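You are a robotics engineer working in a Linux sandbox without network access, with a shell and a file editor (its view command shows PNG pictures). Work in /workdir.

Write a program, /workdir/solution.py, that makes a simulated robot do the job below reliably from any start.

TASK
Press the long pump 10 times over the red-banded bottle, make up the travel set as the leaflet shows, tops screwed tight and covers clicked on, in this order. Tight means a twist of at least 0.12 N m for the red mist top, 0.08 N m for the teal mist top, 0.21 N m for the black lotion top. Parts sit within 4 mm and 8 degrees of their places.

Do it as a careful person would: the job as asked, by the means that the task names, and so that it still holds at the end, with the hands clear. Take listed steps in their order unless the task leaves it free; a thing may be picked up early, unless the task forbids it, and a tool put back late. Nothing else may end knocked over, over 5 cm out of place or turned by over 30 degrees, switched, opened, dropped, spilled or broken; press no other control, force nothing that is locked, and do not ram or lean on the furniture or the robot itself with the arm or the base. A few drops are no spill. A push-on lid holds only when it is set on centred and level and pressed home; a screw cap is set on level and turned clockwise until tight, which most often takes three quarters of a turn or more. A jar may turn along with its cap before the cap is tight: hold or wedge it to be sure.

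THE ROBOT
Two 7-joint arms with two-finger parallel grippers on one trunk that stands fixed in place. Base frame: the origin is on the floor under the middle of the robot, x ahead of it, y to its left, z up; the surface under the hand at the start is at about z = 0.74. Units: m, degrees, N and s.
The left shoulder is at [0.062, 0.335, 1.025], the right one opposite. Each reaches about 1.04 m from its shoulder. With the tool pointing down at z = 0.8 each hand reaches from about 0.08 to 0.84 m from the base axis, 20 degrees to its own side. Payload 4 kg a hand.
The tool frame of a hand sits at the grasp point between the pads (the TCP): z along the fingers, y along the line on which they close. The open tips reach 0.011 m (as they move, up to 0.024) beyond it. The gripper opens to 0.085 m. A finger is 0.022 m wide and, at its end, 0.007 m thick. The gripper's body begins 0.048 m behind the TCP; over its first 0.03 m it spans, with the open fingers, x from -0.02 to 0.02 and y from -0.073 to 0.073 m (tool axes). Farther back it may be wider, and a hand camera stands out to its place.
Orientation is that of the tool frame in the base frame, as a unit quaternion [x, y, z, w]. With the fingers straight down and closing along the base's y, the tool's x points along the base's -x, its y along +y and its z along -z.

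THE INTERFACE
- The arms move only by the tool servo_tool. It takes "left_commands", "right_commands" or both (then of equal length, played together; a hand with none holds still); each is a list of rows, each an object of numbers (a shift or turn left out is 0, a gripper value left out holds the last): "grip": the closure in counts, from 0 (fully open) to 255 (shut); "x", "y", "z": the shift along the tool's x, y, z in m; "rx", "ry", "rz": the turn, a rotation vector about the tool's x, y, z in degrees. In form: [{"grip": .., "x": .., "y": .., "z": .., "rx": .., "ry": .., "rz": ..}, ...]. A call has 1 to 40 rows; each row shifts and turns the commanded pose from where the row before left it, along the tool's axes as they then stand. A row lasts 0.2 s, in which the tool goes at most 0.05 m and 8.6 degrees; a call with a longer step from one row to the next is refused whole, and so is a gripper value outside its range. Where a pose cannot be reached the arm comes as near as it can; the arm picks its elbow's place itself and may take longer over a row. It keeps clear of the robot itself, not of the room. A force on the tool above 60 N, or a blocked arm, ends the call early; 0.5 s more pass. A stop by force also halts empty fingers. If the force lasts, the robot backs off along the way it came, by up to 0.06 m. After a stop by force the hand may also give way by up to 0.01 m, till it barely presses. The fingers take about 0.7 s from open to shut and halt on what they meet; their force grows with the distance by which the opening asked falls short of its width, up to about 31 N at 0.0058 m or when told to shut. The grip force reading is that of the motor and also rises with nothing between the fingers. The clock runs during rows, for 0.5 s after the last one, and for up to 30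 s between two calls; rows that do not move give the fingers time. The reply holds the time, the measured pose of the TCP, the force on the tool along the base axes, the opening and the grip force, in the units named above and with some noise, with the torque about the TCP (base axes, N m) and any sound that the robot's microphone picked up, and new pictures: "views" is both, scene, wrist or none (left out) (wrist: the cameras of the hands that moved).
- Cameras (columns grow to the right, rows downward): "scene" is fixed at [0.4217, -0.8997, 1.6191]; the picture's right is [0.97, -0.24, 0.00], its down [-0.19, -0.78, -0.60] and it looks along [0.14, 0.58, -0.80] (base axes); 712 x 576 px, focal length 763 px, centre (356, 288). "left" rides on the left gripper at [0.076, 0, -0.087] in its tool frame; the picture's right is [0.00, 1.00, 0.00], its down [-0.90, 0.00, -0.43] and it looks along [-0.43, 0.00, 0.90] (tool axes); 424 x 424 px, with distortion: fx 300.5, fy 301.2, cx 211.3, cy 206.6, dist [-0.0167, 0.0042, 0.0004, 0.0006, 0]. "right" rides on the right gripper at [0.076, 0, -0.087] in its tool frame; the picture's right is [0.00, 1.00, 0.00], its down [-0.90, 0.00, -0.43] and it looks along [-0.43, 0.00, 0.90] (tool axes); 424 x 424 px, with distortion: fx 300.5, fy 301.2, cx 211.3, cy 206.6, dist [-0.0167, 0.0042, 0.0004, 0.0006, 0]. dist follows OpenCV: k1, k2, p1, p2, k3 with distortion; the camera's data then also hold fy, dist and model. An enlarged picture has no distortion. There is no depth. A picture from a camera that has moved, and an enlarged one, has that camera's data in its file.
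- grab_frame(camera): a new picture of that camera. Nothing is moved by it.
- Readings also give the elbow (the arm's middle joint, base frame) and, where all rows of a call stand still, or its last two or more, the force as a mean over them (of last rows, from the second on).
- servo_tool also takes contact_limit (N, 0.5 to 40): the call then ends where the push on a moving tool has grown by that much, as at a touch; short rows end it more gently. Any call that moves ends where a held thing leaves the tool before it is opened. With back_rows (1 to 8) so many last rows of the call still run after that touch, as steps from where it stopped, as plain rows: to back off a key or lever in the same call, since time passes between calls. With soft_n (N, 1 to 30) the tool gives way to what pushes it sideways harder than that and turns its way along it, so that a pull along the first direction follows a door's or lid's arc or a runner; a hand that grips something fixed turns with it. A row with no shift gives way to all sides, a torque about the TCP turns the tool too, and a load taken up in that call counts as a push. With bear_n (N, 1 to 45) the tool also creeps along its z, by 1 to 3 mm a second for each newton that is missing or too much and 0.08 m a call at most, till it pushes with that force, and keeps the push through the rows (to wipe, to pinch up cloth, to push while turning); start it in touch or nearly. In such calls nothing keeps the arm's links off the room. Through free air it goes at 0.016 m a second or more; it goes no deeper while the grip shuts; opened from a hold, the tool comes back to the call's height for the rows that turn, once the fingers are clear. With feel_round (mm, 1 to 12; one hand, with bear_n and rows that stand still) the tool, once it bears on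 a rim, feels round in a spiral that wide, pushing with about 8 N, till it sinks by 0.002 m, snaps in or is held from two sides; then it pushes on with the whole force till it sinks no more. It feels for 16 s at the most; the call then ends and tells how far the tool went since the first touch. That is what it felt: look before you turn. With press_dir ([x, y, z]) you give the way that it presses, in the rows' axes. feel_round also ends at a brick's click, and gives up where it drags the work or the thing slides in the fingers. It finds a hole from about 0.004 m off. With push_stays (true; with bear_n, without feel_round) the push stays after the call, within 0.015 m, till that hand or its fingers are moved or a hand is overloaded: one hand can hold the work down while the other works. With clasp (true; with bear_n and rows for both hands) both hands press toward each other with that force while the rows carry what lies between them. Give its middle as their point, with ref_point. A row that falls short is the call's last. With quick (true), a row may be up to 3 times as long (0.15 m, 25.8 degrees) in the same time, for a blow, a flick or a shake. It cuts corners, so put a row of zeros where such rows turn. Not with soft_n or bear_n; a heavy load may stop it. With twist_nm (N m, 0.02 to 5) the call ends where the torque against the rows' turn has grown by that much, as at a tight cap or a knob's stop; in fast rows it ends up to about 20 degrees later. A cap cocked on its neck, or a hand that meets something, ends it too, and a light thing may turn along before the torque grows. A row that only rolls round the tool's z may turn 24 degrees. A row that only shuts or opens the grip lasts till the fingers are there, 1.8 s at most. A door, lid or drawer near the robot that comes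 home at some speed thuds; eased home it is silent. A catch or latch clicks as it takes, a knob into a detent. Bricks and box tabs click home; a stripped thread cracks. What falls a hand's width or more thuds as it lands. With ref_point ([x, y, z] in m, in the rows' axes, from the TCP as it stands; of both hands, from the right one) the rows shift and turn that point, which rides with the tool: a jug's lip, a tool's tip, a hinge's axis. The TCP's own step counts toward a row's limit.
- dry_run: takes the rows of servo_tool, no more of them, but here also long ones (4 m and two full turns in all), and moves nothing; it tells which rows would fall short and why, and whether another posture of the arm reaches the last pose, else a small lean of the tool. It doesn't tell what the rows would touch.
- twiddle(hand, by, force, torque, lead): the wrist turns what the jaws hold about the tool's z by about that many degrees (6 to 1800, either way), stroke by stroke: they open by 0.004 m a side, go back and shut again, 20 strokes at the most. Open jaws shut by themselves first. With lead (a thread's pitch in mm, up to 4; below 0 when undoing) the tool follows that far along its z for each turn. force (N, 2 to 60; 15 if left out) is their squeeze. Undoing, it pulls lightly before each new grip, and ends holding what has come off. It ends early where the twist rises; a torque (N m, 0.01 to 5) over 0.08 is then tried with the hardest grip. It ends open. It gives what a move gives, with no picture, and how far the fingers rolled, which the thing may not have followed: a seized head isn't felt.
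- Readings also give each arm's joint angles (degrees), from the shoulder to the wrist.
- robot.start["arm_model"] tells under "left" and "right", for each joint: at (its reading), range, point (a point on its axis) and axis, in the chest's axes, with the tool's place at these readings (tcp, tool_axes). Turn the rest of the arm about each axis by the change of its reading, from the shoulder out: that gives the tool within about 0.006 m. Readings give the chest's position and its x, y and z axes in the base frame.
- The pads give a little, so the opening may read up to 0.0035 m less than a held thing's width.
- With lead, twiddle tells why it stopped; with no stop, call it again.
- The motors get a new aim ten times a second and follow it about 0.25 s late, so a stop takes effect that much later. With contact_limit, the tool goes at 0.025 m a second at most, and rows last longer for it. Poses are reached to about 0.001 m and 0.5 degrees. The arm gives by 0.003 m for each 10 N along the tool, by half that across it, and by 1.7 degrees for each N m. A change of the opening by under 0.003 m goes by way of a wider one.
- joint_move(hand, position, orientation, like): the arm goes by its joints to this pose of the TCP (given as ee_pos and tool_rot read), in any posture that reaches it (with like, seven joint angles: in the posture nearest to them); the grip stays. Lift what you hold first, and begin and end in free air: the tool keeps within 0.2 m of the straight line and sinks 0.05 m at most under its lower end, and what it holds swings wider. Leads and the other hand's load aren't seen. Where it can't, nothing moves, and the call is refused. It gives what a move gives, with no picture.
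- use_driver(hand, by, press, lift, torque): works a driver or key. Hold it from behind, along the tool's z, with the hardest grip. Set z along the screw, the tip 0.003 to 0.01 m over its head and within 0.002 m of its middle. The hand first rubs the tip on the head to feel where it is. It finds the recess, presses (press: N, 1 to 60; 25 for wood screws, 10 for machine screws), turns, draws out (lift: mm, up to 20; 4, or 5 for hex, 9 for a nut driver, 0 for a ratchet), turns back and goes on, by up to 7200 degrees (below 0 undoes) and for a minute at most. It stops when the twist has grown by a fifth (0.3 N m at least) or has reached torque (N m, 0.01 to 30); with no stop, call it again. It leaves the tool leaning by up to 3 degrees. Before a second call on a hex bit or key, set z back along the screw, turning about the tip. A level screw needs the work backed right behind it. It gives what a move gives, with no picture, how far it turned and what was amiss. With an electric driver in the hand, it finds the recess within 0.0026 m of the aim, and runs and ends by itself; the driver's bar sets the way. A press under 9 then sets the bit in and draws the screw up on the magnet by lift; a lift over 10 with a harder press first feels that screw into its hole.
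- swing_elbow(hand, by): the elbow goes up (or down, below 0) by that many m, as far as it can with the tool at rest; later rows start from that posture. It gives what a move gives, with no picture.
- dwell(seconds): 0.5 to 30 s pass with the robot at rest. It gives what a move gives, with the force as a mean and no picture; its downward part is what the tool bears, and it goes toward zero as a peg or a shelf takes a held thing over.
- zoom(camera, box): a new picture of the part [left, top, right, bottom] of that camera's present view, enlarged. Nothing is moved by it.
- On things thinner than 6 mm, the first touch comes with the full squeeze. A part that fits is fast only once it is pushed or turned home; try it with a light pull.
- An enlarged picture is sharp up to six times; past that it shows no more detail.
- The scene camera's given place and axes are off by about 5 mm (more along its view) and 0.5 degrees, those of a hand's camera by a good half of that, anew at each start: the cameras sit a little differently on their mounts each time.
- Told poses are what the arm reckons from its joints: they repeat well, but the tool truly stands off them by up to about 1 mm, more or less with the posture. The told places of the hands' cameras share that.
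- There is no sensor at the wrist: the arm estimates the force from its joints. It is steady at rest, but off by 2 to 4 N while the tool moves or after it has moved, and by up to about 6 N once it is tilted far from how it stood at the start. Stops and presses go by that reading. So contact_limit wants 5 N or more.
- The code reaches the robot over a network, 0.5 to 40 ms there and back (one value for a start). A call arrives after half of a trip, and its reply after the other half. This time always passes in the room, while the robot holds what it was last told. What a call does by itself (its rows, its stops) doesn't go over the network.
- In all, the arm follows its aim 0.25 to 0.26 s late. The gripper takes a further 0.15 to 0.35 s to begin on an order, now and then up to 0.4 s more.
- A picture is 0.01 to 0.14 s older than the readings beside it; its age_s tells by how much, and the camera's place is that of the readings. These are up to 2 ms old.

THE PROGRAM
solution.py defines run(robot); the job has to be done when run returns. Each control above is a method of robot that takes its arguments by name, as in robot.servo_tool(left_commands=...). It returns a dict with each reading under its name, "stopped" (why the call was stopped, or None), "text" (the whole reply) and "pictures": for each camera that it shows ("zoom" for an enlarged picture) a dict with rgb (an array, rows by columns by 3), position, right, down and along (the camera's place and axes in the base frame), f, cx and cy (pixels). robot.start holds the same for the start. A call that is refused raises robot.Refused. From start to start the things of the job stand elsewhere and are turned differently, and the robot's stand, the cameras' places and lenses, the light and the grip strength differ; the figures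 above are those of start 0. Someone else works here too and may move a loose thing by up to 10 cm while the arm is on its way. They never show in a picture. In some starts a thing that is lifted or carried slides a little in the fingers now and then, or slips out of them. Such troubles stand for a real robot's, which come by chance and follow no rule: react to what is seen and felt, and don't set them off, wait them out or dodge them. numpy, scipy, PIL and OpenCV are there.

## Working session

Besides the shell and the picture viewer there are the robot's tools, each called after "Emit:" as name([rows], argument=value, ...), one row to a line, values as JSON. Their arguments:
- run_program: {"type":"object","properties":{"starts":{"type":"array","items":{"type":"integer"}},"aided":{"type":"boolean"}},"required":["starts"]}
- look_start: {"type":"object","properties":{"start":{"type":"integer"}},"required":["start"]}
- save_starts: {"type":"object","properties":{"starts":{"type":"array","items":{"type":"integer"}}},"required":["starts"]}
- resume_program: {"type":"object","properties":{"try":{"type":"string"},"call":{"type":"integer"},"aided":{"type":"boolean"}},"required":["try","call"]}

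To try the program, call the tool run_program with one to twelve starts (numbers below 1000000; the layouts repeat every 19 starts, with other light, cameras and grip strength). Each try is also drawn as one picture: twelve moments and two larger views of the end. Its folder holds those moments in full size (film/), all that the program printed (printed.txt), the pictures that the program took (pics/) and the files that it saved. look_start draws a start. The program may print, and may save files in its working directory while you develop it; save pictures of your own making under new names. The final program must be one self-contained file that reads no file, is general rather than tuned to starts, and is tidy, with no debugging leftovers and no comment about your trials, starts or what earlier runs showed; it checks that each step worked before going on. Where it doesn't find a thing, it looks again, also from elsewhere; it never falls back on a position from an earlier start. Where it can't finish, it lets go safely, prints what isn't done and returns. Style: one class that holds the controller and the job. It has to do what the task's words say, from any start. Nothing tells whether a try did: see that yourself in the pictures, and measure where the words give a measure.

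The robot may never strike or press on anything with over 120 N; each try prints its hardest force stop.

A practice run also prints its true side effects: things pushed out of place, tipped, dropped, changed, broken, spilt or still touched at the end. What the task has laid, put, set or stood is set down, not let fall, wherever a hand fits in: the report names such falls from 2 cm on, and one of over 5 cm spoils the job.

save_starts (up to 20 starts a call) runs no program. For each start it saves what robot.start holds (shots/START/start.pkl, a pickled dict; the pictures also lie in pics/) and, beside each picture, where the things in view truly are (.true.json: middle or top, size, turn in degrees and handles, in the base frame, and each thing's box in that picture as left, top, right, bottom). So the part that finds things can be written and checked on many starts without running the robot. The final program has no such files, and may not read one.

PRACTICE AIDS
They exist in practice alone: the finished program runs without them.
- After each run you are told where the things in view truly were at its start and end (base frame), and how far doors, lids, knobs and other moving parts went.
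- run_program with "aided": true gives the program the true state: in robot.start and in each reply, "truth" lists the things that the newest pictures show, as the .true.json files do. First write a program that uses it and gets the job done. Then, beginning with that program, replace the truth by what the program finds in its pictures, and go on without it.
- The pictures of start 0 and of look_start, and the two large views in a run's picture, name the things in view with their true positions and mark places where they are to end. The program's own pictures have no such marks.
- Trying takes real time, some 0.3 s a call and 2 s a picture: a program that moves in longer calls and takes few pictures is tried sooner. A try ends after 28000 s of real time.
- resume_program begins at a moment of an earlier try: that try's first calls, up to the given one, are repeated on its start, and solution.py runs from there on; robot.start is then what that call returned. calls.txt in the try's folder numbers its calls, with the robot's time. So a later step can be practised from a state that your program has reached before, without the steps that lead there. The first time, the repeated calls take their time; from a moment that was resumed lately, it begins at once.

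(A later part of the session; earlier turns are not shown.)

```bash
cd /workdir; cat src/c_see.py
```

```text
    # ---------------------------------------------------------------- seeing

    def develop(self, picture, gap):
        """A picture of the right camera, undistorted, in colours relative to the table's."""
        lens = np.array([[picture['f'], 0, picture['cx']],
                         [0, picture.get('fy', picture['f']), picture['cy']], [0, 0, 1]])
        rgb = picture['rgb']
        if picture.get('dist') is not None:
            rgb = cv2.undistort(rgb, lens, np.array(picture['dist'], float))
        image = cv2.GaussianBlur(np.log(rgb.astype(np.float32) + 6), (0, 0), 0.6)
        image = image @ np.float32([[1, 0, 1 / 3], [-1, 1, 1 / 3], [0, -1, 1 / 3]])
        pixels = image[:230:3, ::3].reshape(-1, 3)
        warm = pixels[:, 0] + pixels[:, 1] > 0.35
        view = {'image': image - np.median(pixels[warm] if warm.any() else pixels, 0),
                'lens': lens, 'gap': gap,
                'told': (np.array(picture['position'], float),
                         np.array([picture['right'], picture['down'], picture['along']], float))}
        return self.mounted(view, self.mount)

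    @staticmethod
    def mounted(view, mount):
        """The view with the camera shifted and turned on its mount."""
        place, axes = view['told']
        return dict(view, place=place + mount[:3] @ axes,
                    axes=Rotation.from_rotvec(mount[3:6]).as_matrix() @ axes)

    def flatten(self, view, step):
        """The picture laid out on the table, and which of its cells the camera sees."""
        cells = grid(MAP_ORIGIN + MAP_SIZE / 2, MAP_SIZE / 2, step)
        pixels = project(view, np.dstack([cells, np.full(cells.shape[:2], self.table)]))
        return sample(view['image'], pixels), in_sight(view, pixels)

    def grain_matches(self, views):
        """Patches of wood grain found in two views each: (view, view, pixels, pixels)."""
        step, patch, play = 0.001, 24, 16
        reach = patch + play
        flats = []
        for view in views:
            image, seen = self.flatten(view, step)
            grey = np.ascontiguousarray(image[..., 2])
            flats.append((cv2.GaussianBlur(grey, (0, 0), 0.8) - cv2.GaussianBlur(grey, (0, 0), 6),
                          ndimage.minimum_filter(seen, 2 * reach + 1, mode='constant')))
        matches = []
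        for (i, (one, seen)), (j, (other, also)) in itertools.combinations(enumerate(flats), 2):
            found = []
            for row, col in np.argwhere((seen & also)[::30, ::30]) * 30:
                fit = cv2.matchTemplate(other[row - reach:row + reach + 1, col - reach:col + reach + 1],
                                        one[row - patch:row + patch + 1, col - patch:col + patch + 1],
                                        cv2.TM_CCOEFF_NORMED)
                a, b = np.unravel_index(fit.argmax(), fit.shape)
                if fit[a, b] < 0.7 or min(a, b) < 1 or max(a, b) > 2 * play - 1:
                    continue
                peak = fit[a - 1:a + 2, b - 1:b + 2]
                mixed = (peak[2, 2] + peak[0, 0] - peak[2, 0] - peak[0, 2]) / 4
                bend = -np.array([[peak[:, 1] @ [1, -2, 1], mixed], [mixed, peak[1] @ [1, -2, 1]]])
                if np.linalg.eigvalsh(bend)[0] > 0.003:
                    shift = np.linalg.solve(bend, [peak[2, 1] - peak[0, 1], peak[1, 2] - peak[1, 0]]) / 2
                    found.append([[row, col], [row + a - play + shift[0], col + b - play + shift[1]]])
            if found:
                points = np.dstack([MAP_ORIGIN + step * np.array(found), np.full((len(found), 2), self.table)])
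                matches.append((i, j, project(views[i], points[:, 0]), project(views[j], points[:, 1])))
        return matches

    def calibrate(self, views):
        """Find how the camera sits on its mount, so that the table's grain agrees in all views."""
        matches = self.grain_matches(views)
        count = sum(len(match[2]) for match in matches)
        if count < 100:
            return views
        spread = np.array([0.003, 0.003, 0.006, 0.006, 0.006, 0.006, 0.001])

        def misfit(guess):
            seated = [self.mounted(view, guess * spread) for view in views]
            height = TABLE + guess[6] * spread[6]
            gaps = np.vstack([(cast(seated[i], a, height) - cast(seated[j], b, height))[:, :2]
                              / (seated[i]['place'][2] - height) for i, j, a, b in matches]).ravel() / 0.0015
            return np.r_[np.sign(gaps) * np.sqrt(np.log1p(gaps ** 2) * 100 / count), guess]

        found = least_squares(misfit, np.zeros(7), max_nfev=60).x * spread
        self.mount, self.table = found[:6], TABLE + found[6]
        return [self.mounted(view, self.mount) for view in views]

    def likeness(self, view, shape, places, base, play, tinted=True):
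        """How well an outline fits the picture at each place, from -1 to 1; 0 where out of sight.

        play is how far off, in metres, the place may be and still fit.  Unless tinted, the
        edges alone count, which places them more exactly.
        """
        radius, height, angle, out, up, alone = shape[:, :6].T
        weights, lower, upper = np.split(shape[:, 6:].astype(np.float32), 3, 1)
        seen = in_sight(view, project(view, np.c_[places, np.full(len(places), base + height.mean())]))
        fit = np.zeros(len(places))
        if not seen.any():
            return fit
        places = places[seen, None]
        toward = view['place'][:2] - places
        half = np.arccos(np.minimum(radius / np.linalg.norm(toward, axis=2), 0.5))
        way = heading(azimuth(toward) + angle * half / (np.pi / 2))
        points = np.dstack([places + way * radius[:, None], np.broadcast_to(base + height, half.shape)])
        inward = np.dstack([way * out[:, None], np.broadcast_to(up, half.shape)])
        pixels = project(view, points)
        across = project(view, points + 0.001 * inward) - pixels
        length = np.maximum(1.6, play * view['lens'][0, 0] / np.linalg.norm(points - view['place'], axis=2))
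        across *= (length / (np.linalg.norm(across, axis=2) + 1e-6))[..., None]
        inner, outer, beyond = (sample(view['image'], pixels + k * across) for k in (1, -1, -2.2))
        edges = ((inner - outer) * weights).sum(2)
        if tinted:
            within, without = (np.clip(np.minimum(colour - lower, upper - colour).min(2) / 0.15 + slack, 0, 1)
                               for colour, slack in ((inner, 1), (beyond, 0.3)))
            marks = np.tanh(edges) * within * (1 - alone * without)
            fit[seen] = marks.mean(1) - 0.5 * marks.std(1)
        else:
            fit[seen] = np.tanh(edges / 2).mean(1)
        return fit

    def agreement(self, views, shape, places, base, play, tinted=True):
        """The likeness at each place in the views that show it best."""
        fits = np.sort([self.likeness(view, shape, places.reshape(-1, 2), base, play, tinted)
                        for view in views], 0)
        return np.average(fits[-3:], 0, [1, 2, 2][-len(views):]).reshape(places.shape[:-1])

    def sharpen(self, views, shape, place, base):
        """Home in on an outline near a place; gives the place and how well the outline fits."""
        for play, tinted in ((0.002, True), (0.001, False), (0.0005, False), (0.00025, False)):
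            places = grid(place, 2 * play, play / 2)
            fits = self.agreement(views, shape, places, base, play, tinted)
            weights = np.maximum(fits - fits.max() + 0.02, 0) ** 2
            place = np.tensordot(weights, places, 2) / weights.sum()
        return place, float(self.agreement(views, shape, place[None], base, 0.0015)[0])

    def candidates(self, views, shape, base, centre, half):
        """The likeliest places of an outline in a region, as (place, fit), the best first."""
        places = grid(centre, half, 0.004 if np.max(half) > 0.02 else 0.002)
        fits = self.agreement(views, shape, places, base, 0.003 if np.max(half) > 0.02 else 0.0015)
        peaks = np.argwhere(fits == ndimage.maximum_filter(fits, 5))
        peaks = peaks[np.argsort(-fits[tuple(peaks.T)])[:6]]
        found = [self.sharpen(views, shape, places[tuple(peak)], base) for peak in peaks]
        return sorted(found, key=lambda option: -option[1])

    def marks_of(self, slot):
        """The outlines that show at one of the caddy's holes, the highest first, as (shape, height of its foot)."""
        marks = [(self.shapes[name], self.table + SEATS[kind_of(name)])
                 for name in self.placed[::-1] if name.split()[0] == slot]
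        if len(marks) == 1 and slot != 'jar':
            marks.insert(0, (self.shapes['neck'], marks[0][1]))
        return marks or [(self.shapes['big hole' if slot == 'jar' else 'hole'], self.table)]

    def find_caddy(self, views, centre, half):
        """The caddy's (x, y, yaw) from its holes and what stands in them, and how well they fit."""
        step = 0.003
        places = grid(centre, np.add(half, 0.08), step)
        along = np.array(list(HOLES.values()))
        maps = [np.max([self.agreement(views, shape, places, base, step) for shape, base in self.marks_of(slot)], 0)
                for slot in HOLES]
        best = (-np.inf, None)
        for yaw in range(0, 360, 2):
            shifts = np.round(along[:, None] * heading(yaw) / step).astype(int)
            fits = sum(np.roll(fit, -shift, (0, 1)) for fit, shift in zip(maps, shifts))
            if fits.max() > best[0]:
                best = fits.max(), places[np.unravel_index(fits.argmax(), fits.shape)] + along[:, None] * heading(yaw)
        holes, fits = zip(*(max((self.sharpen(views, shape, hole, base) for shape, base in self.marks_of(slot)),
                                key=lambda option: option[1]) for hole, slot in zip(best[1], HOLES)))
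        way, middle = np.polyfit(along, holes, 1, w=np.maximum(fits, 0.01) ** 2)
        return np.r_[middle, azimuth(way)], float(np.sort(fits)[1:].mean())

    def find_spout(self, views, place):
        """The azimuth of the long pump's spout, and how well it shows."""
        turns = np.arange(0, 360, 0.5)
        along = np.linspace(0.4, 0.92, 7)[:, None, None] * SPOUT_REACH
        fits = 0
        for view in views:
            def band(side):
                places = place + along * heading(turns) + side * heading(turns + 90)
                return warmth(view, places, self.table + PUMP_TALL - 0.006)
            middle = np.mean([band(side) for side in np.linspace(-0.005, 0.005, 5)], 0)
            marks = np.tanh(((band(0.018) + band(-0.018)) / 2 - middle) / 2)
            fits = fits + (marks.mean(0) + marks.min(0)) / 2 / len(views)
        fits = ndimage.gaussian_filter1d(fits, 4, mode='wrap')
        return turns[fits.argmax()], fits.max()

    def find_lotion_spout(self, view):
        """The azimuth of the lotion top's spout in a view from straight above, and how well it shows."""
        top = self.things['black top']

        def edges(rim, outward, height):
            outer, inner = (warmth(view, rim + out * outward, top['base'] + height) for out in (0.001, -0.001))
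            return np.tanh((outer - inner) / 2).mean(-1)

        def spout_edge(along, side, facing):
            along, side = np.broadcast_arrays(np.c_[along], np.c_[side])
            return edges(place + along * heading(turns) + side * heading(turns + 90), heading(turns + facing), 0.036)

        ring, places = heading(np.arange(0, 360, 10)), grid(top['place'], 0.005, 0.00025).reshape(-1, 1, 2)
        place = places[edges(places + 0.0113 * ring, ring, 0.012).argmax()]
        turns = np.arange(0, 360, 0.5)[:, None]
        # The spout stands out best where it crosses the bottle's light shoulder.
        crossing = np.min([spout_edge(np.linspace(0.008, 0.010, 5), 0.0061 * way, 90 * way) for way in (-1, 1)], 0)
        beyond = np.mean([spout_edge(np.linspace(0.013, 0.019, 7), 0.0059 * way, 90 * way) for way in (-1, 1)]
                         + [spout_edge(0.021, np.linspace(-0.004, 0.004, 7), 0)], 0)
        fits = ndimage.gaussian_filter1d(crossing + beyond, 2, mode='wrap') / 2
        return wrap(turns[fits.argmax(), 0]), fits.max()

    def look(self):
        """A picture from the right hand at rest."""
        self.servo('right', [{}], views='wrist')
        return self.develop(self.now['pictures']['right'], self.gap())

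    def steady(self, pitch):
        """The nearest pitch that doesn't tip the held thing far."""
        return np.clip(pitch, self.held['pitch'] - 20, self.held['pitch'] + 20) if self.held else pitch

    def outlook(self, name, angles):
        """Pictures of a thing from above, for each (turn from outward, pitch) that the arm gets to."""
        thing, views = self.things[name], []
        target = np.r_[thing['place'], self.table + (0.19 if name == 'pump' else 0.04)]
        outward = azimuth(target - SHOULDER['right'])
        for turn, pitch in angles:
            poses, costs = [], []
            for far, more, lean in itertools.product((0.24, 0.28, 0.33, 0.38), (0, -20, 20), (0, -10, 10)):
                pose = np.r_[target, outward + turn + more, self.steady(pitch + lean)]
                pose[:3] -= attitude(pose).apply(CAMERA + far * np.array([-0.3, 0, 0.954]))
                poses.append(pose)
                costs.append(abs(far - 0.27) + abs(more) / 200 + abs(lean) / 100 + 20 * max(0.93 - pose[2], 0))
            costs = costs + self.hazard(poses, np.vstack([hand_balls(0.085), self.load_balls()]))
            try:
                self.travel(best_first(poses, costs)[:3], gap=None if self.held else 0.085)
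            except RuntimeError:
                continue
            views.append(self.look())
        return views

    def spot(self, name, views, centre, half):
        """Look for a thing in a region of the views; notes its place and tells whether it shows."""
        kind = kind_of(name)
        base = self.things[name]['base'] if name in self.things else self.table + RACK_TOP * (kind == 'top')
        yaw = self.things[name]['yaw'] if name in self.things else 0.0
        if kind == 'caddy':
            found, fit = self.find_caddy(views, centre, half)
            options = [(found[:2], fit)]
            yaw = found[2]
        else:
            others = [thing['place'] for other, thing in self.things.items()
                      if other != name and kind_of(other) in ('bottle', 'cover', 'jar', 'pump')
                      and abs(thing['base'] - base) < 0.003 and not (self.held and self.held['name'] == other)]
            shapes = [self.shapes[name]]
            if kind == 'bottle' and np.max(half) < 0.02:
                shapes.append(self.shapes['neck'])
            options = [(place, fit) for shape in shapes for place, fit in self.candidates(views, shape, base, centre, half)
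                       if all(np.linalg.norm(place - other) > 0.018 for other in others)]
        place, fit = max(options, key=lambda option: option[1], default=(None, 0))
        if fit < SURE[kind]:
            return False
        self.things[name] = {'place': place, 'base': base, 'yaw': yaw}
        if kind == 'caddy':
            self.note_set()
        if kind == 'top' and base < self.table + RACK_TOP + 0.002:
            self.note_rack(name)
        return True

    def hole(self, slot):
        caddy = self.things['caddy']
        return caddy['place'] + HOLES[slot] * heading(caddy['yaw'])

    def seat(self, name):
        """The place of a thing in the set, and the height of its foot there."""
        return {'place': self.hole(name.split()[0]), 'base': self.table + SEATS[kind_of(name)]}

    def note_set(self):
        """Place the things that are in the set by the caddy."""
        for name in self.placed:
            self.things[name].update(self.seat(name))

    def note_rack(self, found):
        """Place the rack by the tops that stand in it, one of which has just been found; they face the robot."""
        names = [tint + ' top' for tint in COLOURS]
        if 'rack' in self.things:
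            shift = self.things[found]['place'] - self.slots[found]
            if np.linalg.norm(shift) > 0.008:
                self.slots = {name: place + shift for name, place in self.slots.items()}
                self.things['rack']['place'] = self.things['rack']['place'] + shift
                for name in set(names) - set(self.placed):
                    self.things[name]['place'] = self.slots[name]
        elif all(name in self.things for name in names):
            places = np.array([self.things[name]['place'] for name in names])
            across = np.linalg.svd(places - places.mean(0))[2][1]
            yaw = azimuth(across * np.sign(-across[0]))
            self.things['rack'] = {'place': places.mean(0), 'base': self.table, 'yaw': yaw}
            for name in names:
                self.things[name]['yaw'], self.slots[name] = yaw, self.things[name]['place']

    def search(self, name):
        """Look for a thing from several sides: around its last place, then all over the table.

        Gives the views that were taken.
        """
        views = self.outlook(name, ((40, 20), (90, 10), (160, -10)))
        if views and self.spot(name, views, self.things[name]['place'], 0.14):
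            return views
        for pose in SURVEY:
            self.travel([(*pose[:2], pose[2] + up, pose[3], self.steady(pose[4])) for up in (0, 0.05)])
            views.append(self.look())
        if not self.spot(name, views, WORK_MIDDLE, WORK_HALF):
            raise RuntimeError(f'the {name} is not to be found')
        return views

    def confirm(self, name, views, within=0.008):
        """Make sure of a thing's place, from elsewhere if the views don't show it; it is an error if it has moved."""
        last = self.things[name]
        if not (views and self.spot(name, views, last['place'], 0.008)):
            self.search(name)
        found = self.things[name]
        if np.linalg.norm(found['place'] - last['place']) > within or abs(wrap(found['yaw'] - last['yaw'])) > 4:
            raise RuntimeError(f'the {name} has been moved')

    def map_table(self, views):
        """Find the table's near edge, the leaflet, and whatever else stands about."""
        cells = grid(MAP_ORIGIN + MAP_SIZE / 2, MAP_SIZE / 2, MAP_STEP)
        wood = seen = 0
        for view in views:
            image, inside = self.flatten(view, MAP_STEP)
            wood = wood + (inside & (np.abs(image[..., 0] - 0.01) < 0.12) & (np.abs(image[..., 1] - 0.06) < 0.29)
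                           & (image[..., 2] > -0.9))
            seen = seen + inside
        share = wood / np.maximum(seen, 1)
        rise = np.convolve(share[:70, 40:200].mean(1), [1, 1, 1, -1, -1, -1], 'valid')
        self.table_edge = MAP_ORIGIN[0] + MAP_STEP * (rise.argmax() + 2.5)

        feet = grid((0.82, -0.42), (0.2, 0.22), MAP_STEP).reshape(-1, 2)
        best = (0.3, None)
        for yaw in range(-24, 25, 2):
            line = feet[:, None] + np.linspace(-0.2, 0.2, 21)[:, None] * heading(yaw + 90)
            before, behind = (sample(np.float32(share), np.float32((line + step * heading(yaw) - MAP_ORIGIN) / MAP_STEP)[..., ::-1])
                              for step in (-0.008, 0.008))
            fits = (before - behind).mean(1)
            if fits.max() > best[0]:
                best = fits.max(), {'place': feet[fits.argmax()], 'base': self.table, 'yaw': yaw}
        if best[1]:
            self.things['leaflet'] = best[1]

        footing = np.min([self.footing(name, cells) for name in self.things], 0)
        taken = (wood == 0) & (cells[..., 0] > self.table_edge + 0.015) & (footing > 0.012)
        taken = ndimage.binary_opening(taken, np.ones((3, 3)))
        depth = ndimage.distance_transform_edt(taken) * MAP_STEP
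        height = np.where(taken, np.clip(0.03 + 4 * (depth - 0.02), 0.03, 0.11), -1)
        solid = np.arange(0, 0.24, MAP_STEP) <= height[..., None]
        self.clutter = np.float32(ndimage.distance_transform_edt(~solid) * MAP_STEP - MAP_STEP / 2)

    def footing(self, name, places):
        """How far places on the table are from a thing, seen from above."""
        thing = self.things[name]
        along, side = ((places - thing['place']) @ heading(thing['yaw'] + turn) for turn in (0, 90))
        return np.min([np.hypot(np.maximum(np.abs(along - middle) - long, 0), np.maximum(np.abs(side) - wide, 0))
                       - rounding for middle, long, wide, rounding, _, _ in parts_of(name)], 0)
```

```bash
cd /workdir; head -c 29000 src/d_job.py
```

```text
    # ---------------------------------------------------------------- handling

    def grip_costs(self, name, poses, lift=0.03):
        """The hazard of getting the fingers to these grips and away again."""
        balls = hand_balls(open_gap(name))
        ways = [shifted(poses, back=back) for back in (0, 0.025, 0.05, 0.075)] + [shifted(poses, up=lift)]
        return sum(self.hazard(way, balls, [name]) for way in ways)

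    def grips(self, name, goal, yaws):
        """The poses to grip a thing in, the best first, given its goal and the hand's yaws there."""
        thing = self.things[name]
        turns = YAWS
        if name in ('caddy', 'black top'):
            turns = thing['yaw'] + 180 * np.arange(-3, 4)
        poses, costs = [], []
        for pitch in PITCHES:
            here = gripping(name, thing['place'], thing['base'], turns, pitch)
            there = gripping(name, goal['place'], goal['base'], yaws, pitch)
            change = yaws - turns[:, None]
            onward = self.grip_costs(name, there, goal['lift']) + np.abs(change) * (1 + abs(pitch) / 10) / 600
            midway = gripping(name, (thing['place'] + goal['place']) / 2, self.table + 0.15, YAWS, pitch)
            strained = partial(np.interp, xp=YAWS, fp=np.cumsum(self.strain(midway) > 0.8))
            onward += 3 * np.abs(strained(yaws) - strained(turns)[:, None])
            if name == 'caddy':
                onward[np.abs(wrap(change - goal['yaw'] + thing['yaw'])) > 20] = np.inf
            poses.append(here)
            costs.append(self.grip_costs(name, here, LIFTS[kind_of(name)]) + onward.min(1) + abs(pitch) / 30)
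        return best_first(np.vstack(poses), np.concatenate(costs))

    def fetch(self, name, goal, yaws=YAWS):
        """Pick a thing up, with a grip that also suits the place where it is to go."""
        if self.held:
            return
        poses = self.grips(name, goal, yaws)
        if not len(poses) and not goal.get('aside'):
            self.fetch(name, self.open_ground(name))
            self.put_aside()
            poses = self.grips(name, goal, yaws)
        yaw, pitch = poses[self.travel(shifted(poses, back=0.075), gap=open_gap(name)), 3:]
        self.confirm(name, [self.look()])
        thing = self.things[name]
        pose = gripping(name, thing['place'], thing['base'], yaw, pitch)
        self.travel(shifted(pose, back=0.06), gap=open_gap(name))
        self.take(name, pose)
        if name != 'caddy':
            self.held['seen'] = self.load_offset(self.look())
        self.glide([shifted(pose, up=LIFTS[kind_of(name)])], step=0.015)

    def take(self, name, pose):
        """Go in to a grip from just behind it, and shut the fingers on the thing."""
        thing, width, start = self.things[name], GRIPS[kind_of(name)][0], self.pose()
        if self.move([pose], step=0.005, contact_limit=7):
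            self.glide([start])
            raise RuntimeError(f'the fingers met something on their way to the {name}')
        self.settle(pose)
        self.fingers(0)
        if not width - 0.005 < self.gap() < width + 0.003:
            self.fingers(open_gap(name))
            self.glide([start])
            raise RuntimeError(f'the fingers missed the {name}')
        place, rotation = self.frame()
        foot = rotation.inv().apply(np.r_[thing['place'], thing['base']] - place) * [1, 0, 1]
        self.held = {'name': name, 'foot': foot, 'turn': thing['yaw'] - pose[3], 'pitch': pose[4], 'seen': np.zeros(3)}

    def carrying(self, place, base, yaw):
        """The poses that have the held thing upright with its foot at a place."""
        poses = np.stack(np.broadcast_arrays(*place, base, yaw, self.held['pitch']), -1)
        poses[..., :3] -= attitude(poses).apply(self.held['foot'])
        return poses

    def load_offset(self, view):
        """How far from its reckoned place the held thing's outline shows, in the tool's frame."""
        name = self.held['name']
        thing = self.things[name]
        place, fit = self.sharpen([view], self.shapes[name], thing['place'], thing['base'])
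        return self.frame()[1].inv().apply(np.r_[place - thing['place'], 0]) * (fit > SURE['mark'])

    def inspect_load(self, view):
        """See how far the held thing has slid down in the fingers since they shut on it."""
        name, rotation = self.held['name'], self.frame()[1]
        thing, slides = self.things[name], np.arange(-0.002, 0.026, 0.0005)
        places = grid(thing['place'] + rotation.apply(self.held['seen'])[:2], 0.0003, 0.0003)
        fits = np.array([[self.agreement([view], self.shapes[name], places, thing['base'] - slide, play, tinted).max()
                          for play, tinted in ((0.0015, True), (0.0005, False))] for slide in slides])
        best = fits.sum(1).argmax()
        if fits[best, 0] > SURE['mark'] and slides[best] > 0.0027:
            self.held['foot'] = self.held['foot'] + rotation.inv().apply([0, 0, -slides[best]])
            self.track_load()

    def lower(self, place, base, force=6):
        """Lower the held thing until it is borne; gives how far its foot then is over the base."""
        self.move([self.carrying(place, base - 0.005, self.pose()[3])], step=0.004, contact_limit=force)
        return self.things[self.held['name']]['base'] - base

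    def release(self, back=0.07):
        name, self.held = self.held['name'], None
        self.note_set()
        self.fingers(open_gap(name))
        self.glide([shifted(self.pose(), back=back)], step=0.02)

    def goal_yaws(self, goal, yaws):
        """The hand's yaws at which the held thing can go to its goal, the best first."""
        name = self.held['name']
        costs = self.grip_costs(name, self.carrying(goal['place'], goal['base'], yaws), goal['lift'])
        return best_first(yaws, costs + np.abs(yaws - self.pose()[3]) / 600)

    def set_down(self, goal, yaws=YAWS):
        """Stand the held thing on the table."""
        name = self.held['name']
        poses = self.carrying(goal['place'], goal['base'] + goal['lift'], self.goal_yaws(goal, yaws))
        self.settle(poses[self.travel(poses)], point=self.held['foot'])
        if not -0.004 < self.lower(goal['place'], goal['base']) < 0.022:
            self.glide([shifted(self.pose(), up=0.015)])
            raise RuntimeError(f'the {name} did not come down on the table')
        self.things[name]['base'] = goal['base']
        self.release()

    def open_ground(self, name):
        """A goal at which a thing can wait: a top's slot in the rack, else a roomy spot on the table."""
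        if kind_of(name) == 'top':
            return {'place': self.slots[name], 'base': self.table + RACK_TOP, 'lift': LIFTS['top'], 'aside': True}
        thing = self.things[name]
        places = grid(WORK_MIDDLE - [0.06, 0], (0.2, 0.3), 0.02).reshape(-1, 2)
        skin = places[:, None] + np.unique(skin_of(name, thing['yaw'])[:, :2], axis=0)
        points = np.dstack([skin, np.full(skin.shape[:2], self.table + 0.1)]).reshape(-1, 3)
        room = np.min([self.footing(other, skin) for other in self.things if other != name], (0, 2))
        room = np.minimum(room, self.distances(points - [0, 0, 0.04], self.things, 'right').reshape(len(places), -1).min(1))
        room = np.minimum(room, skin[..., 0].min(1) - self.table_edge)
        place = places[np.argmax(room - 0.05 * np.linalg.norm(places - thing['place'], axis=1))]
        return {'place': place, 'base': self.table, 'yaw': thing['yaw'], 'lift': 0.015, 'aside': True}

    def put_aside(self):
        """Put the held thing where it can wait."""
        name = self.held['name']
        goal = self.open_ground(name)
        if kind_of(name) == 'top':
            self.travel(self.carrying(goal['place'], goal['base'] + goal['lift'], self.goal_yaws(goal, YAWS)))
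            self.insert(goal, goal['base'] + TUBE_LONG)
            self.release()
        else:
            self.set_down(goal, wrap(self.pose()[3]) + 360 * np.arange(2) if name == 'caddy' else YAWS)

    def sight(self, slot, goal, yaws=YAWS):
        """Bring the held thing over one of the caddy's holes, see both in one picture, and correct the goal."""
        shape, base = self.marks_of(slot)[0]
        mark = np.r_[goal['place'], base + shape[:, 1].mean()]
        load, poses, costs = self.load_balls(), [], []
        for rank, yaw in enumerate(self.goal_yaws(goal, yaws)[:3]):
            for ahead, aside in itertools.product((0.015, 0, -0.03, -0.06), (0, -0.025, 0.025, -0.045, 0.045)):
                place = goal['place'] + ahead * heading(yaw) + aside * heading(yaw + 90)
                poses.append(self.carrying(place, goal['base'] + goal['lift'], yaw))
                ray = attitude(poses[-1]).inv().apply(mark - poses[-1][:3]) - CAMERA
                ray /= np.linalg.norm(ray)
                clear = np.linalg.norm(np.cross(load[:, :3] - CAMERA, ray), axis=1).min()
                costs.append(10 * rank + (np.arccos(ray @ CAMERA_AXIS) / 0.35) ** 4
                             + 3 * max(1 - clear / 0.014, 0) + 20 * np.hypot(ahead, aside))
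        self.travel(best_first(poses, costs + self.hazard(poses, np.vstack([hand_balls(self.gap()), load]))))
        view = self.look()
        self.inspect_load(view)
        place, fit = self.candidates([view], shape, base, goal['place'], 0.01)[0]
        if fit < SURE['mark']:
            self.confirm('caddy', [], 0.002)
            self.travel(self.carrying(goal['place'], goal['base'] + goal['lift'], self.goal_yaws(goal, yaws)))
        else:
            self.things['caddy']['place'] = self.things['caddy']['place'] + place - goal['place']
            self.note_set()
        goal['place'] = self.hole(slot)

    def line_up(self, goal, height):
        """Bring the held thing down over its goal until its foot is at a height."""
        name, yaw = self.held['name'], self.pose()[3]
        self.glide([self.carrying(goal['place'], max(self.things[name]['base'], goal['base'] + goal['lift']), yaw)], step=0.02)
        pose = self.carrying(goal['place'], height, yaw)
        if self.move([pose], step=0.005, contact_limit=7):
            raise RuntimeError(f'the {name} met something on its way down')
        self.settle(pose, point=self.held['foot'])

    def feel_in(self, place, twist):
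        """Press the held thing lightly on a rim and twist it to and fro, in a spiral, until it drops in."""
        name, yaw = self.held['name'], self.pose()[3]
        rim = self.things[name]['base']
        radii = np.sqrt(np.r_[1:31, 1:71]) * 0.00033
        spiral = place + radii[:, None] * heading(360 * radii / 0.0007 + np.repeat([0, 180], [30, 70]))
        self.nudge([0, 0, -0.0025])
        for places in np.split(spiral, 10):
            self.move(list(self.carrying(places.T, rim, yaw - twist * (1 - np.abs(np.linspace(-0.8, 1, 10))))))
            if self.things[name]['base'] < rim - 0.0015:
                return

    def insert(self, goal, rim, twist=5):
        """Lower the held thing past a rim to its goal, feeling for the way in where it catches."""
        name, base = self.held['name'], goal['base']
        self.line_up(goal, rim + 0.005)
        if self.lower(goal['place'], base) > (rim - base) / 2:
            self.feel_in(goal['place'], twist)
            if self.lower(self.things[name]['place'], base, 8) > (rim - base) / 2:
                raise RuntimeError(f'the {name} did not go in')

    # ---------------------------------------------------------------- the job

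    def survey(self):
        """Look over the whole table and find every thing."""
        self.glide([np.r_[LEFT_PARK, max(self.pose('left')[3], 90), 0]], 'left')
        self.get_ready('right')
        views = []
        for pose in SURVEY:
            self.glide([pose])
            views.append(self.look())
        views = self.calibrate(views)
        for name in THINGS:
            self.spot(name, views, WORK_MIDDLE, WORK_HALF)
        if not set(THINGS) <= set(self.things):
            for pose in SURVEY[::-1]:
                self.glide([np.add(pose, [-0.03, 0.04, 0, 25, 0])])
                views.append(self.look())
            for name in THINGS:
                if name not in self.things and not self.spot(name, views, WORK_MIDDLE, WORK_HALF):
                    raise RuntimeError(f'the {name} is not to be found')
        self.map_table(views)

    def outlet(self):
        """Look at the pump from above; gives the place under its spout."""
        views = self.outlook('pump', ((165, -30), (195, -22)))
        self.confirm('pump', views)
        pump = self.things['pump']
        pump['yaw'], fit = self.find_spout(views, pump['place'])
        if fit < SURE['spout']:
            raise RuntimeError('the spout of the pump does not show')
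        return pump['place'] + SPOUT_REACH * heading(pump['yaw'])

    def fill(self):
        """Stand the red bottle under the spout and press the pump."""
        name = 'red bottle'
        goal = {'place': self.outlet(), 'base': self.table, 'lift': 0.015}
        if self.held or np.linalg.norm(self.things[name]['place'] - goal['place']) > 0.004:
            self.fetch(name, goal)
            self.set_down(goal)
            self.confirm(name, [self.look()])
            if np.linalg.norm(self.things[name]['place'] - self.outlet()) > 0.004:
                raise RuntimeError('the red bottle is not under the spout')
        self.press()

    def press(self):
        """Press the pump's head down to its stop with the shut fingers, and let it rise, ten times."""
        head = np.r_[self.things['pump']['place'], self.table + PUMP_TALL]
        poses = np.array([[*head, yaw, pitch] for yaw in YAWS for pitch in (-35, -25, -15, 15, 25, 35)])
        corners = np.c_[0.011 * np.sign(poses[:, 4]), np.zeros(len(poses)), np.full(len(poses), finger_tip(0))]
        poses[:, :3] -= attitude(poses).apply(corners)
        costs = sum(self.hazard(shifted(poses, up=up), hand_balls(0), ['pump']) for up in (0.03, -PUMP_STROKE))
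        poses = best_first(poses, costs + np.abs(poses[:, 4]) / 60 + np.abs(poses[:, 3] - self.pose()[3]) / 300)
        pose = poses[self.travel(shifted(poses, up=0.03), gap=0)]
        depth = 0.036
        while self.presses < PUMP_PRESSES:
            self.glide([shifted(pose, up=0.008)])
            self.nudge([0, 0, -0.008 - depth], rows=5)
            sunk = pose[2] - self.pose()[2]
            while self.presses == 0 or sunk < PUMP_STROKE - 0.002:
                self.nudge([0, 0, -0.004])
                depth, before, sunk = depth + 0.004, sunk, pose[2] - self.pose()[2]
                if sunk - before < 0.001 or depth > 0.06:
                    break
            self.nudge([0, 0, 0.008 + depth], rows=5)
            if not PUMP_STROKE - 0.004 < sunk < PUMP_STROKE + 0.006:
                self.glide([shifted(pose, up=0.03)])
                raise RuntimeError('the pump did not go down as it should')
            self.presses += 1
        self.glide([shifted(pose, up=0.03)])

    def holding(self, place, way):
        """The left hand's poses around a bottle in the caddy."""
        place = place - 0.013 * heading(way)
        return np.stack(np.broadcast_arrays(place[..., 0], place[..., 1], self.table + 0.057, way + 180.0, -80), -1)

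    def work_spot(self):
        """Where both hands best get at the caddy: its place and yaw, and the left hand's heading."""
        caddy = self.things['caddy']
        loose = [name for name in THINGS if kind_of(name) in ('bottle', 'cover', 'jar')]
        gone = ['caddy'] + [name for name in loose if kind_of(name) == 'bottle']
        best = (np.inf, None)
        for way, side in itertools.product(range(-92, -43, 8), (-90, 90)):
            yaw = way + side
            places = grid((0.47, -0.26), (0.18, 0.28), 0.02).reshape(-1, 2)
            skin = places[:, None] + np.unique(skin_of('caddy', yaw)[:, :2], axis=0)
            points = np.dstack([skin, np.full(skin.shape[:2], self.table + 0.028)])
            room = self.distances(points.reshape(-1, 3), ['caddy', 'left'], 'right').reshape(len(places), -1).min(1)
            room = np.minimum(room, skin[..., 0].min(1) - self.table_edge - 0.01)
            askew = np.abs(wrap(azimuth(places - SHOULDER['left'][:2]) - way))
            costs = 0.03 / np.maximum(room, 1e-4) + (askew / 30) ** 2 + np.linalg.norm(places - caddy['place'], axis=1)
            for name in loose:
                offset = self.things[name]['place'] - places
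                apart = np.hypot(np.maximum(np.abs(offset @ heading(yaw)) - 0.075, 0), offset @ heading(way))
                near = 0.06 if kind_of(name) == 'bottle' else 0.068
                costs += np.where(apart < near, np.inf, np.maximum(1 - (apart - near) / 0.045, 0) ** 2)
            usable = np.isfinite(costs) & (room > 0.01) & (askew < 30)
            places, costs = places[usable], costs[usable]
            if not len(places):
                continue
            for tint in ('red', 'black'):
                holes = places + HOLES[tint] * heading(yaw)
                hold = self.holding(holes, way)
                for poses in (hold, shifted(hold, back=0.06), 0.6 * shifted(hold, back=0.06) + 0.4 * READY['left']):
                    costs += self.hazard(poses, hand_balls(0.042), gone + ['right'], 'left')
                for turn in STROKE:
                    costs += self.hazard(gripping('top', holes, self.table + 0.12, way + turn, 0),
                                         hand_balls(0.035), gone + ['left'])
            costs += np.min([self.hazard(gripping('jar', places + HOLES['jar'] * heading(yaw), self.table,
                                                  (yaw + turn) % 360, pitch), hand_balls(0.058), gone + ['left'])
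                             for turn, pitch in ((0, -35), (180, 35))], 0)
            if costs.min() < best[0]:
                best = costs.min(), (places[costs.argmin()], yaw, way)
        if not best[1]:
            raise RuntimeError('there is no free spot for the caddy')
        return best[1]

    def place_caddy(self):
        """Stand the caddy where the left hand can hold the bottles in it."""
        place, yaw, self.way = self.work_spot()
        goal = {'place': place, 'base': self.table, 'yaw': yaw, 'lift': 0.015}
        self.fetch('caddy', goal, yaw + 180 * np.arange(-1, 4))
        self.set_down(goal, wrap(yaw - self.held['turn']) + 360 * np.arange(2))
        self.glide([shifted(self.pose(), up=0.08)])
        self.confirm('caddy', [self.look()])

    def stow(self, name):
        """Stand a bottle or the jar in its hole."""
        slot = name.split()[0]
        goal = dict(self.seat(name), lift=0.075)
        self.fetch(name, goal)
        self.sight(slot, goal)
        self.insert(goal, self.table + CADDY_TOP)
        self.placed.append(name)
        self.release()

    def hold_bottle(self, place):
        """Take hold of a bottle in the caddy with the left hand, square to the caddy."""
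        self.way += wrap(2 * (self.things['caddy']['yaw'] + 90 - self.way)) / 2
        pose = self.holding(place, self.way)
        self.travel(shifted(pose, back=0.05), 'left', gap=LEFT_GAP)
        self.settle(shifted(pose, back=0.03), 'left')
        self.left_holds = True
        if self.move([pose], 'left', step=0.005, contact_limit=7):
            raise RuntimeError('the left hand met something on its way to the bottle')
        self.settle(pose, 'left')
        self.fingers(0, 'left')
        if not 0.026 < self.gap('left') < 0.034:
            raise RuntimeError('the left hand missed the bottle')

    def free_bottle(self):
        self.fingers(LEFT_GAP, 'left')
        self.left_holds = False
        self.glide([shifted(self.pose('left'), back=0.055)], 'left', step=0.015)

    def see_lotion_spout(self):
        """Look straight down on the lotion top and note where its spout points."""
        top = self.things['black top']
        poses = np.array([[*top['place'], top['base'] + 0.19, yaw, -10] for yaw in YAWS])
        poses[:, :3] -= attitude(poses).apply(CAMERA)
        costs = self.hazard(poses, hand_balls(self.gap())) + np.abs(YAWS - self.pose()[3]) / 200
        for skip in (0, 4):
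            self.travel(best_first(poses, costs)[skip:])
            yaw, fit = self.find_lotion_spout(self.look())
            if fit > SURE['lotion spout']:
                top['yaw'] = yaw
                return
        raise RuntimeError('the spout of the lotion top does not show')

    def regrip(self, name):
        """Take a top that is on its bottle from straight above, with room to turn it clockwise."""
        top, yaw = self.things[name], self.way + STROKE[0]
        if name == 'black top':
            yaw += 10 - (yaw - top['yaw']) % 180
        pose = gripping(name, top['place'], top['base'], yaw, 0)
        self.travel(shifted(pose, up=0.045), gap=open_gap(name))
        self.take(name, pose)

    def turn(self, degrees, lead=0.0, **options):
        """Turn the held top clockwise about its bottle's axis; gives how far it went."""
        name, yaw = self.held['name'], self.pose()[3]
        axis = self.hole(name.split()[0])
        turns = np.linspace(0, degrees, int(abs(degrees) / 7.5) + 2)[1:]
        self.move(list(self.carrying(axis, self.things[name]['base'] - lead * turns / 360, yaw - turns)), **options)
        return yaw - self.pose()[3]

    def wind(self, degrees):
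        """Screw the held top down, stroke by stroke, unless it binds."""
        name, last = self.held['name'], self.way + STROKE[-1]
        while degrees > 2 and not self.now['stopped']:
            if self.pose()[3] < last + 3:
                self.release(back=0.045)
                self.regrip(name)
            degrees -= self.turn(min(degrees, self.pose()[3] - last), THREAD_PITCH, twist_nm=0.5)

    def set_on(self, tint):
        """Set a top on its bottle, which the left hand holds."""
        name, bottle = tint + ' top', self.things[tint + ' bottle']
        goal = {'place': bottle['place'], 'base': bottle['base'] + TOP_SET, 'lift': TUBE_LONG + 0.022}
        yaws = np.array([self.way + STROKE[0]], float)
        self.fetch(name, goal, yaws)
        self.sight(tint, goal, yaws)
        self.hold_bottle(goal['place'])
        self.sight(tint, goal, yaws)
        self.insert(goal, bottle['base'] + BOTTLE_TALL, twist=38)
        place, rotation = self.frame()
        self.held['foot'] = rotation.inv().apply(np.r_[goal['place'], goal['base']] - place)
        self.placed.append(name)
        self.nudge([0, 0, -0.0015])

    def is_tight(self, tint):
        """Turn a top a little while pulling it up against the left hand.

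        On its thread it stays down.  Once it is tight one of the grips slips, at a twist well
        over that asked for, and the pull then makes the hands creep apart.
        """
        def apart():
            return self.frame()[0][2] - self.frame('left')[0][2]

        name = tint + ' top'
        if name == 'black top':
            self.see_lotion_spout()
        self.regrip(name)
        slack = apart()
        self.nudge([0, 0, TRIAL_PULL], rows=3)
        taut = apart()
        if taut - slack > TRIAL_PULL / 3:
            self.placed.remove(name)
            raise RuntimeError(f'the {name} is not on its thread')
        self.turn(TRIAL_TURN)
        creep = apart() - taut
        self.nudge([0, 0, -TRIAL_PULL], rows=3)
        self.release(back=0.045)
        return creep > 0.0008

    def screw_on(self, tint):
        """Set a top on its bottle and screw it tight."""
        if tint + ' top' in self.placed:
            self.search('caddy')
            self.hold_bottle(self.hole(tint))
        else:
            self.set_on(tint)
            self.wind(THREAD_TURN - 15)
            self.release(back=0.045)
        if not any(self.is_tight(tint) for _ in range(12)):
            raise RuntimeError(f'the {tint} top does not get tight')
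        self.free_bottle()

    def aim_spout(self):
        """Turn the lotion top, with its bottle, until its spout points at the jar's hole."""
        name = 'black top'
        self.search('caddy')
        for _ in range(6):
            self.see_lotion_spout()
            astray = wrap(self.things[name]['yaw'] - self.things['caddy']['yaw'])
            if abs(astray) < 2.5:
                return
            self.regrip(name)
            yaw = self.pose()[3] - self.way
            self.turn(yaw - np.clip(yaw - astray, STROKE[-1] - 10, STROKE[0] + 20))
            self.release(back=0.045)
        raise RuntimeError('the spout of the lotion top does not stay in line')

    def cover(self, tint):
        """Press a cover on to its top until it snaps home."""
        name = tint + ' cover'
        goal = dict(self.seat(name), lift=0.075)
        self.fetch(name, goal)
        self.sight(tint, goal)
        self.line_up(goal, goal['base'] + 0.032)
        self.heard = ''
        left = self.lower(goal['place'], goal['base'])
        if 'snap' not in self.heard and 0.003 < left < 0.014:
            self.feel_in(goal['place'], 38)
            left = self.lower(self.things[name]['place'], goal['base'], 10)
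        if 'snap' in self.heard or left < 0.014:
            self.nudge([0, 0, -0.004])
            if 'snap' not in self.heard:
                self.nudge([0, 0, -0.007], rows=3)
        if 'snap' not in self.heard and self.things[name]['base'] > goal['base'] + 0.002:
            raise RuntimeError(f'the {name} did not snap on')
        self.placed.append(name)
        self.release()

    def check_set(self):
        """See that the last thing to go into each hole's stack is there."""
        views = self.search('caddy')
        for name in ('red cover', 'teal cover', 'black top', 'jar'):
            seat = self.seat(name)
            place, fit = self.candidates(views, self.shapes[name], seat['base'], seat['place'], 0.004)[0]
            if fit < SURE['mark'] or np.linalg.norm(place - seat['place']) > 0.004:
                raise RuntimeError(f'the {name} does not show in its place')

    def dismiss_left(self):
        """Take the left hand well away from the work."""
        self.travel([shifted(READY['left'], (0, far), far / 3) for far in (0.18, 0.1, 0)], 'left')

    def recover(self, let_go):
        """After a mishap, get both hands free of the work; let_go also has the load put down."""
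        if self.held and self.held['name'] in self.placed:
            self.release()
        self.come_clear()
        if self.left_holds:
            self.free_bottle()
        if self.held and let_go:
            self.put_aside()

    def withdraw(self):
        """Put down what is still held and take both hands clear."""
        self.recover(True)
        if self.frame('left')[0][1] < READY['left'][1]:
            self.dismiss_left()
        self.travel([shifted(self.pose(), up=up) for up in (0.1, 0.05, 0)])

    def steps(self):
        return ([('looking over the table', self.survey), ('filling the red bottle', self.fill),
                 ('placing the caddy', self.place_caddy)]
                + [(f'the {tint} bottle', partial(self.stow, tint + ' bottle')) for tint in COLOURS]
                + [('bringing the left hand in', partial(self.get_ready, 'left'))]
                + [(f'the {tint} top', partial(self.screw_on, tint)) for tint in COLOURS]
                + [('taking the left hand away', self.dismiss_left), ('turning the lotion spout', self.aim_spout)]
                + [(f'the {tint} cover', partial(self.cover, tint)) for tint in COLOURS[:2]]
                + [('the jar', partial(self.stow, 'jar')), ('checking the set', self.check_set)])

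    def persist(self, title, step):
        """Do a step, trying again after a mishap; tells whether it got done."""
        for attempt in range(6):
            try:
                if attempt:
                    self.recover(attempt % 2 == 0)
                step()
                return True
            except Exception as trouble:
                print(f'{title}: {trouble}')
        return False

    def work(self):
        steps = self.steps()
        while steps and self.persist(*steps[0]):
            del steps[0]
        self.persist('taking the hands clear', self.withdraw)
        print('Not done: ' + ', '.join(title for title, _ in steps) if steps else 'The travel set is made up.')


def run(robot):
    TravelSet(robot).work()
```

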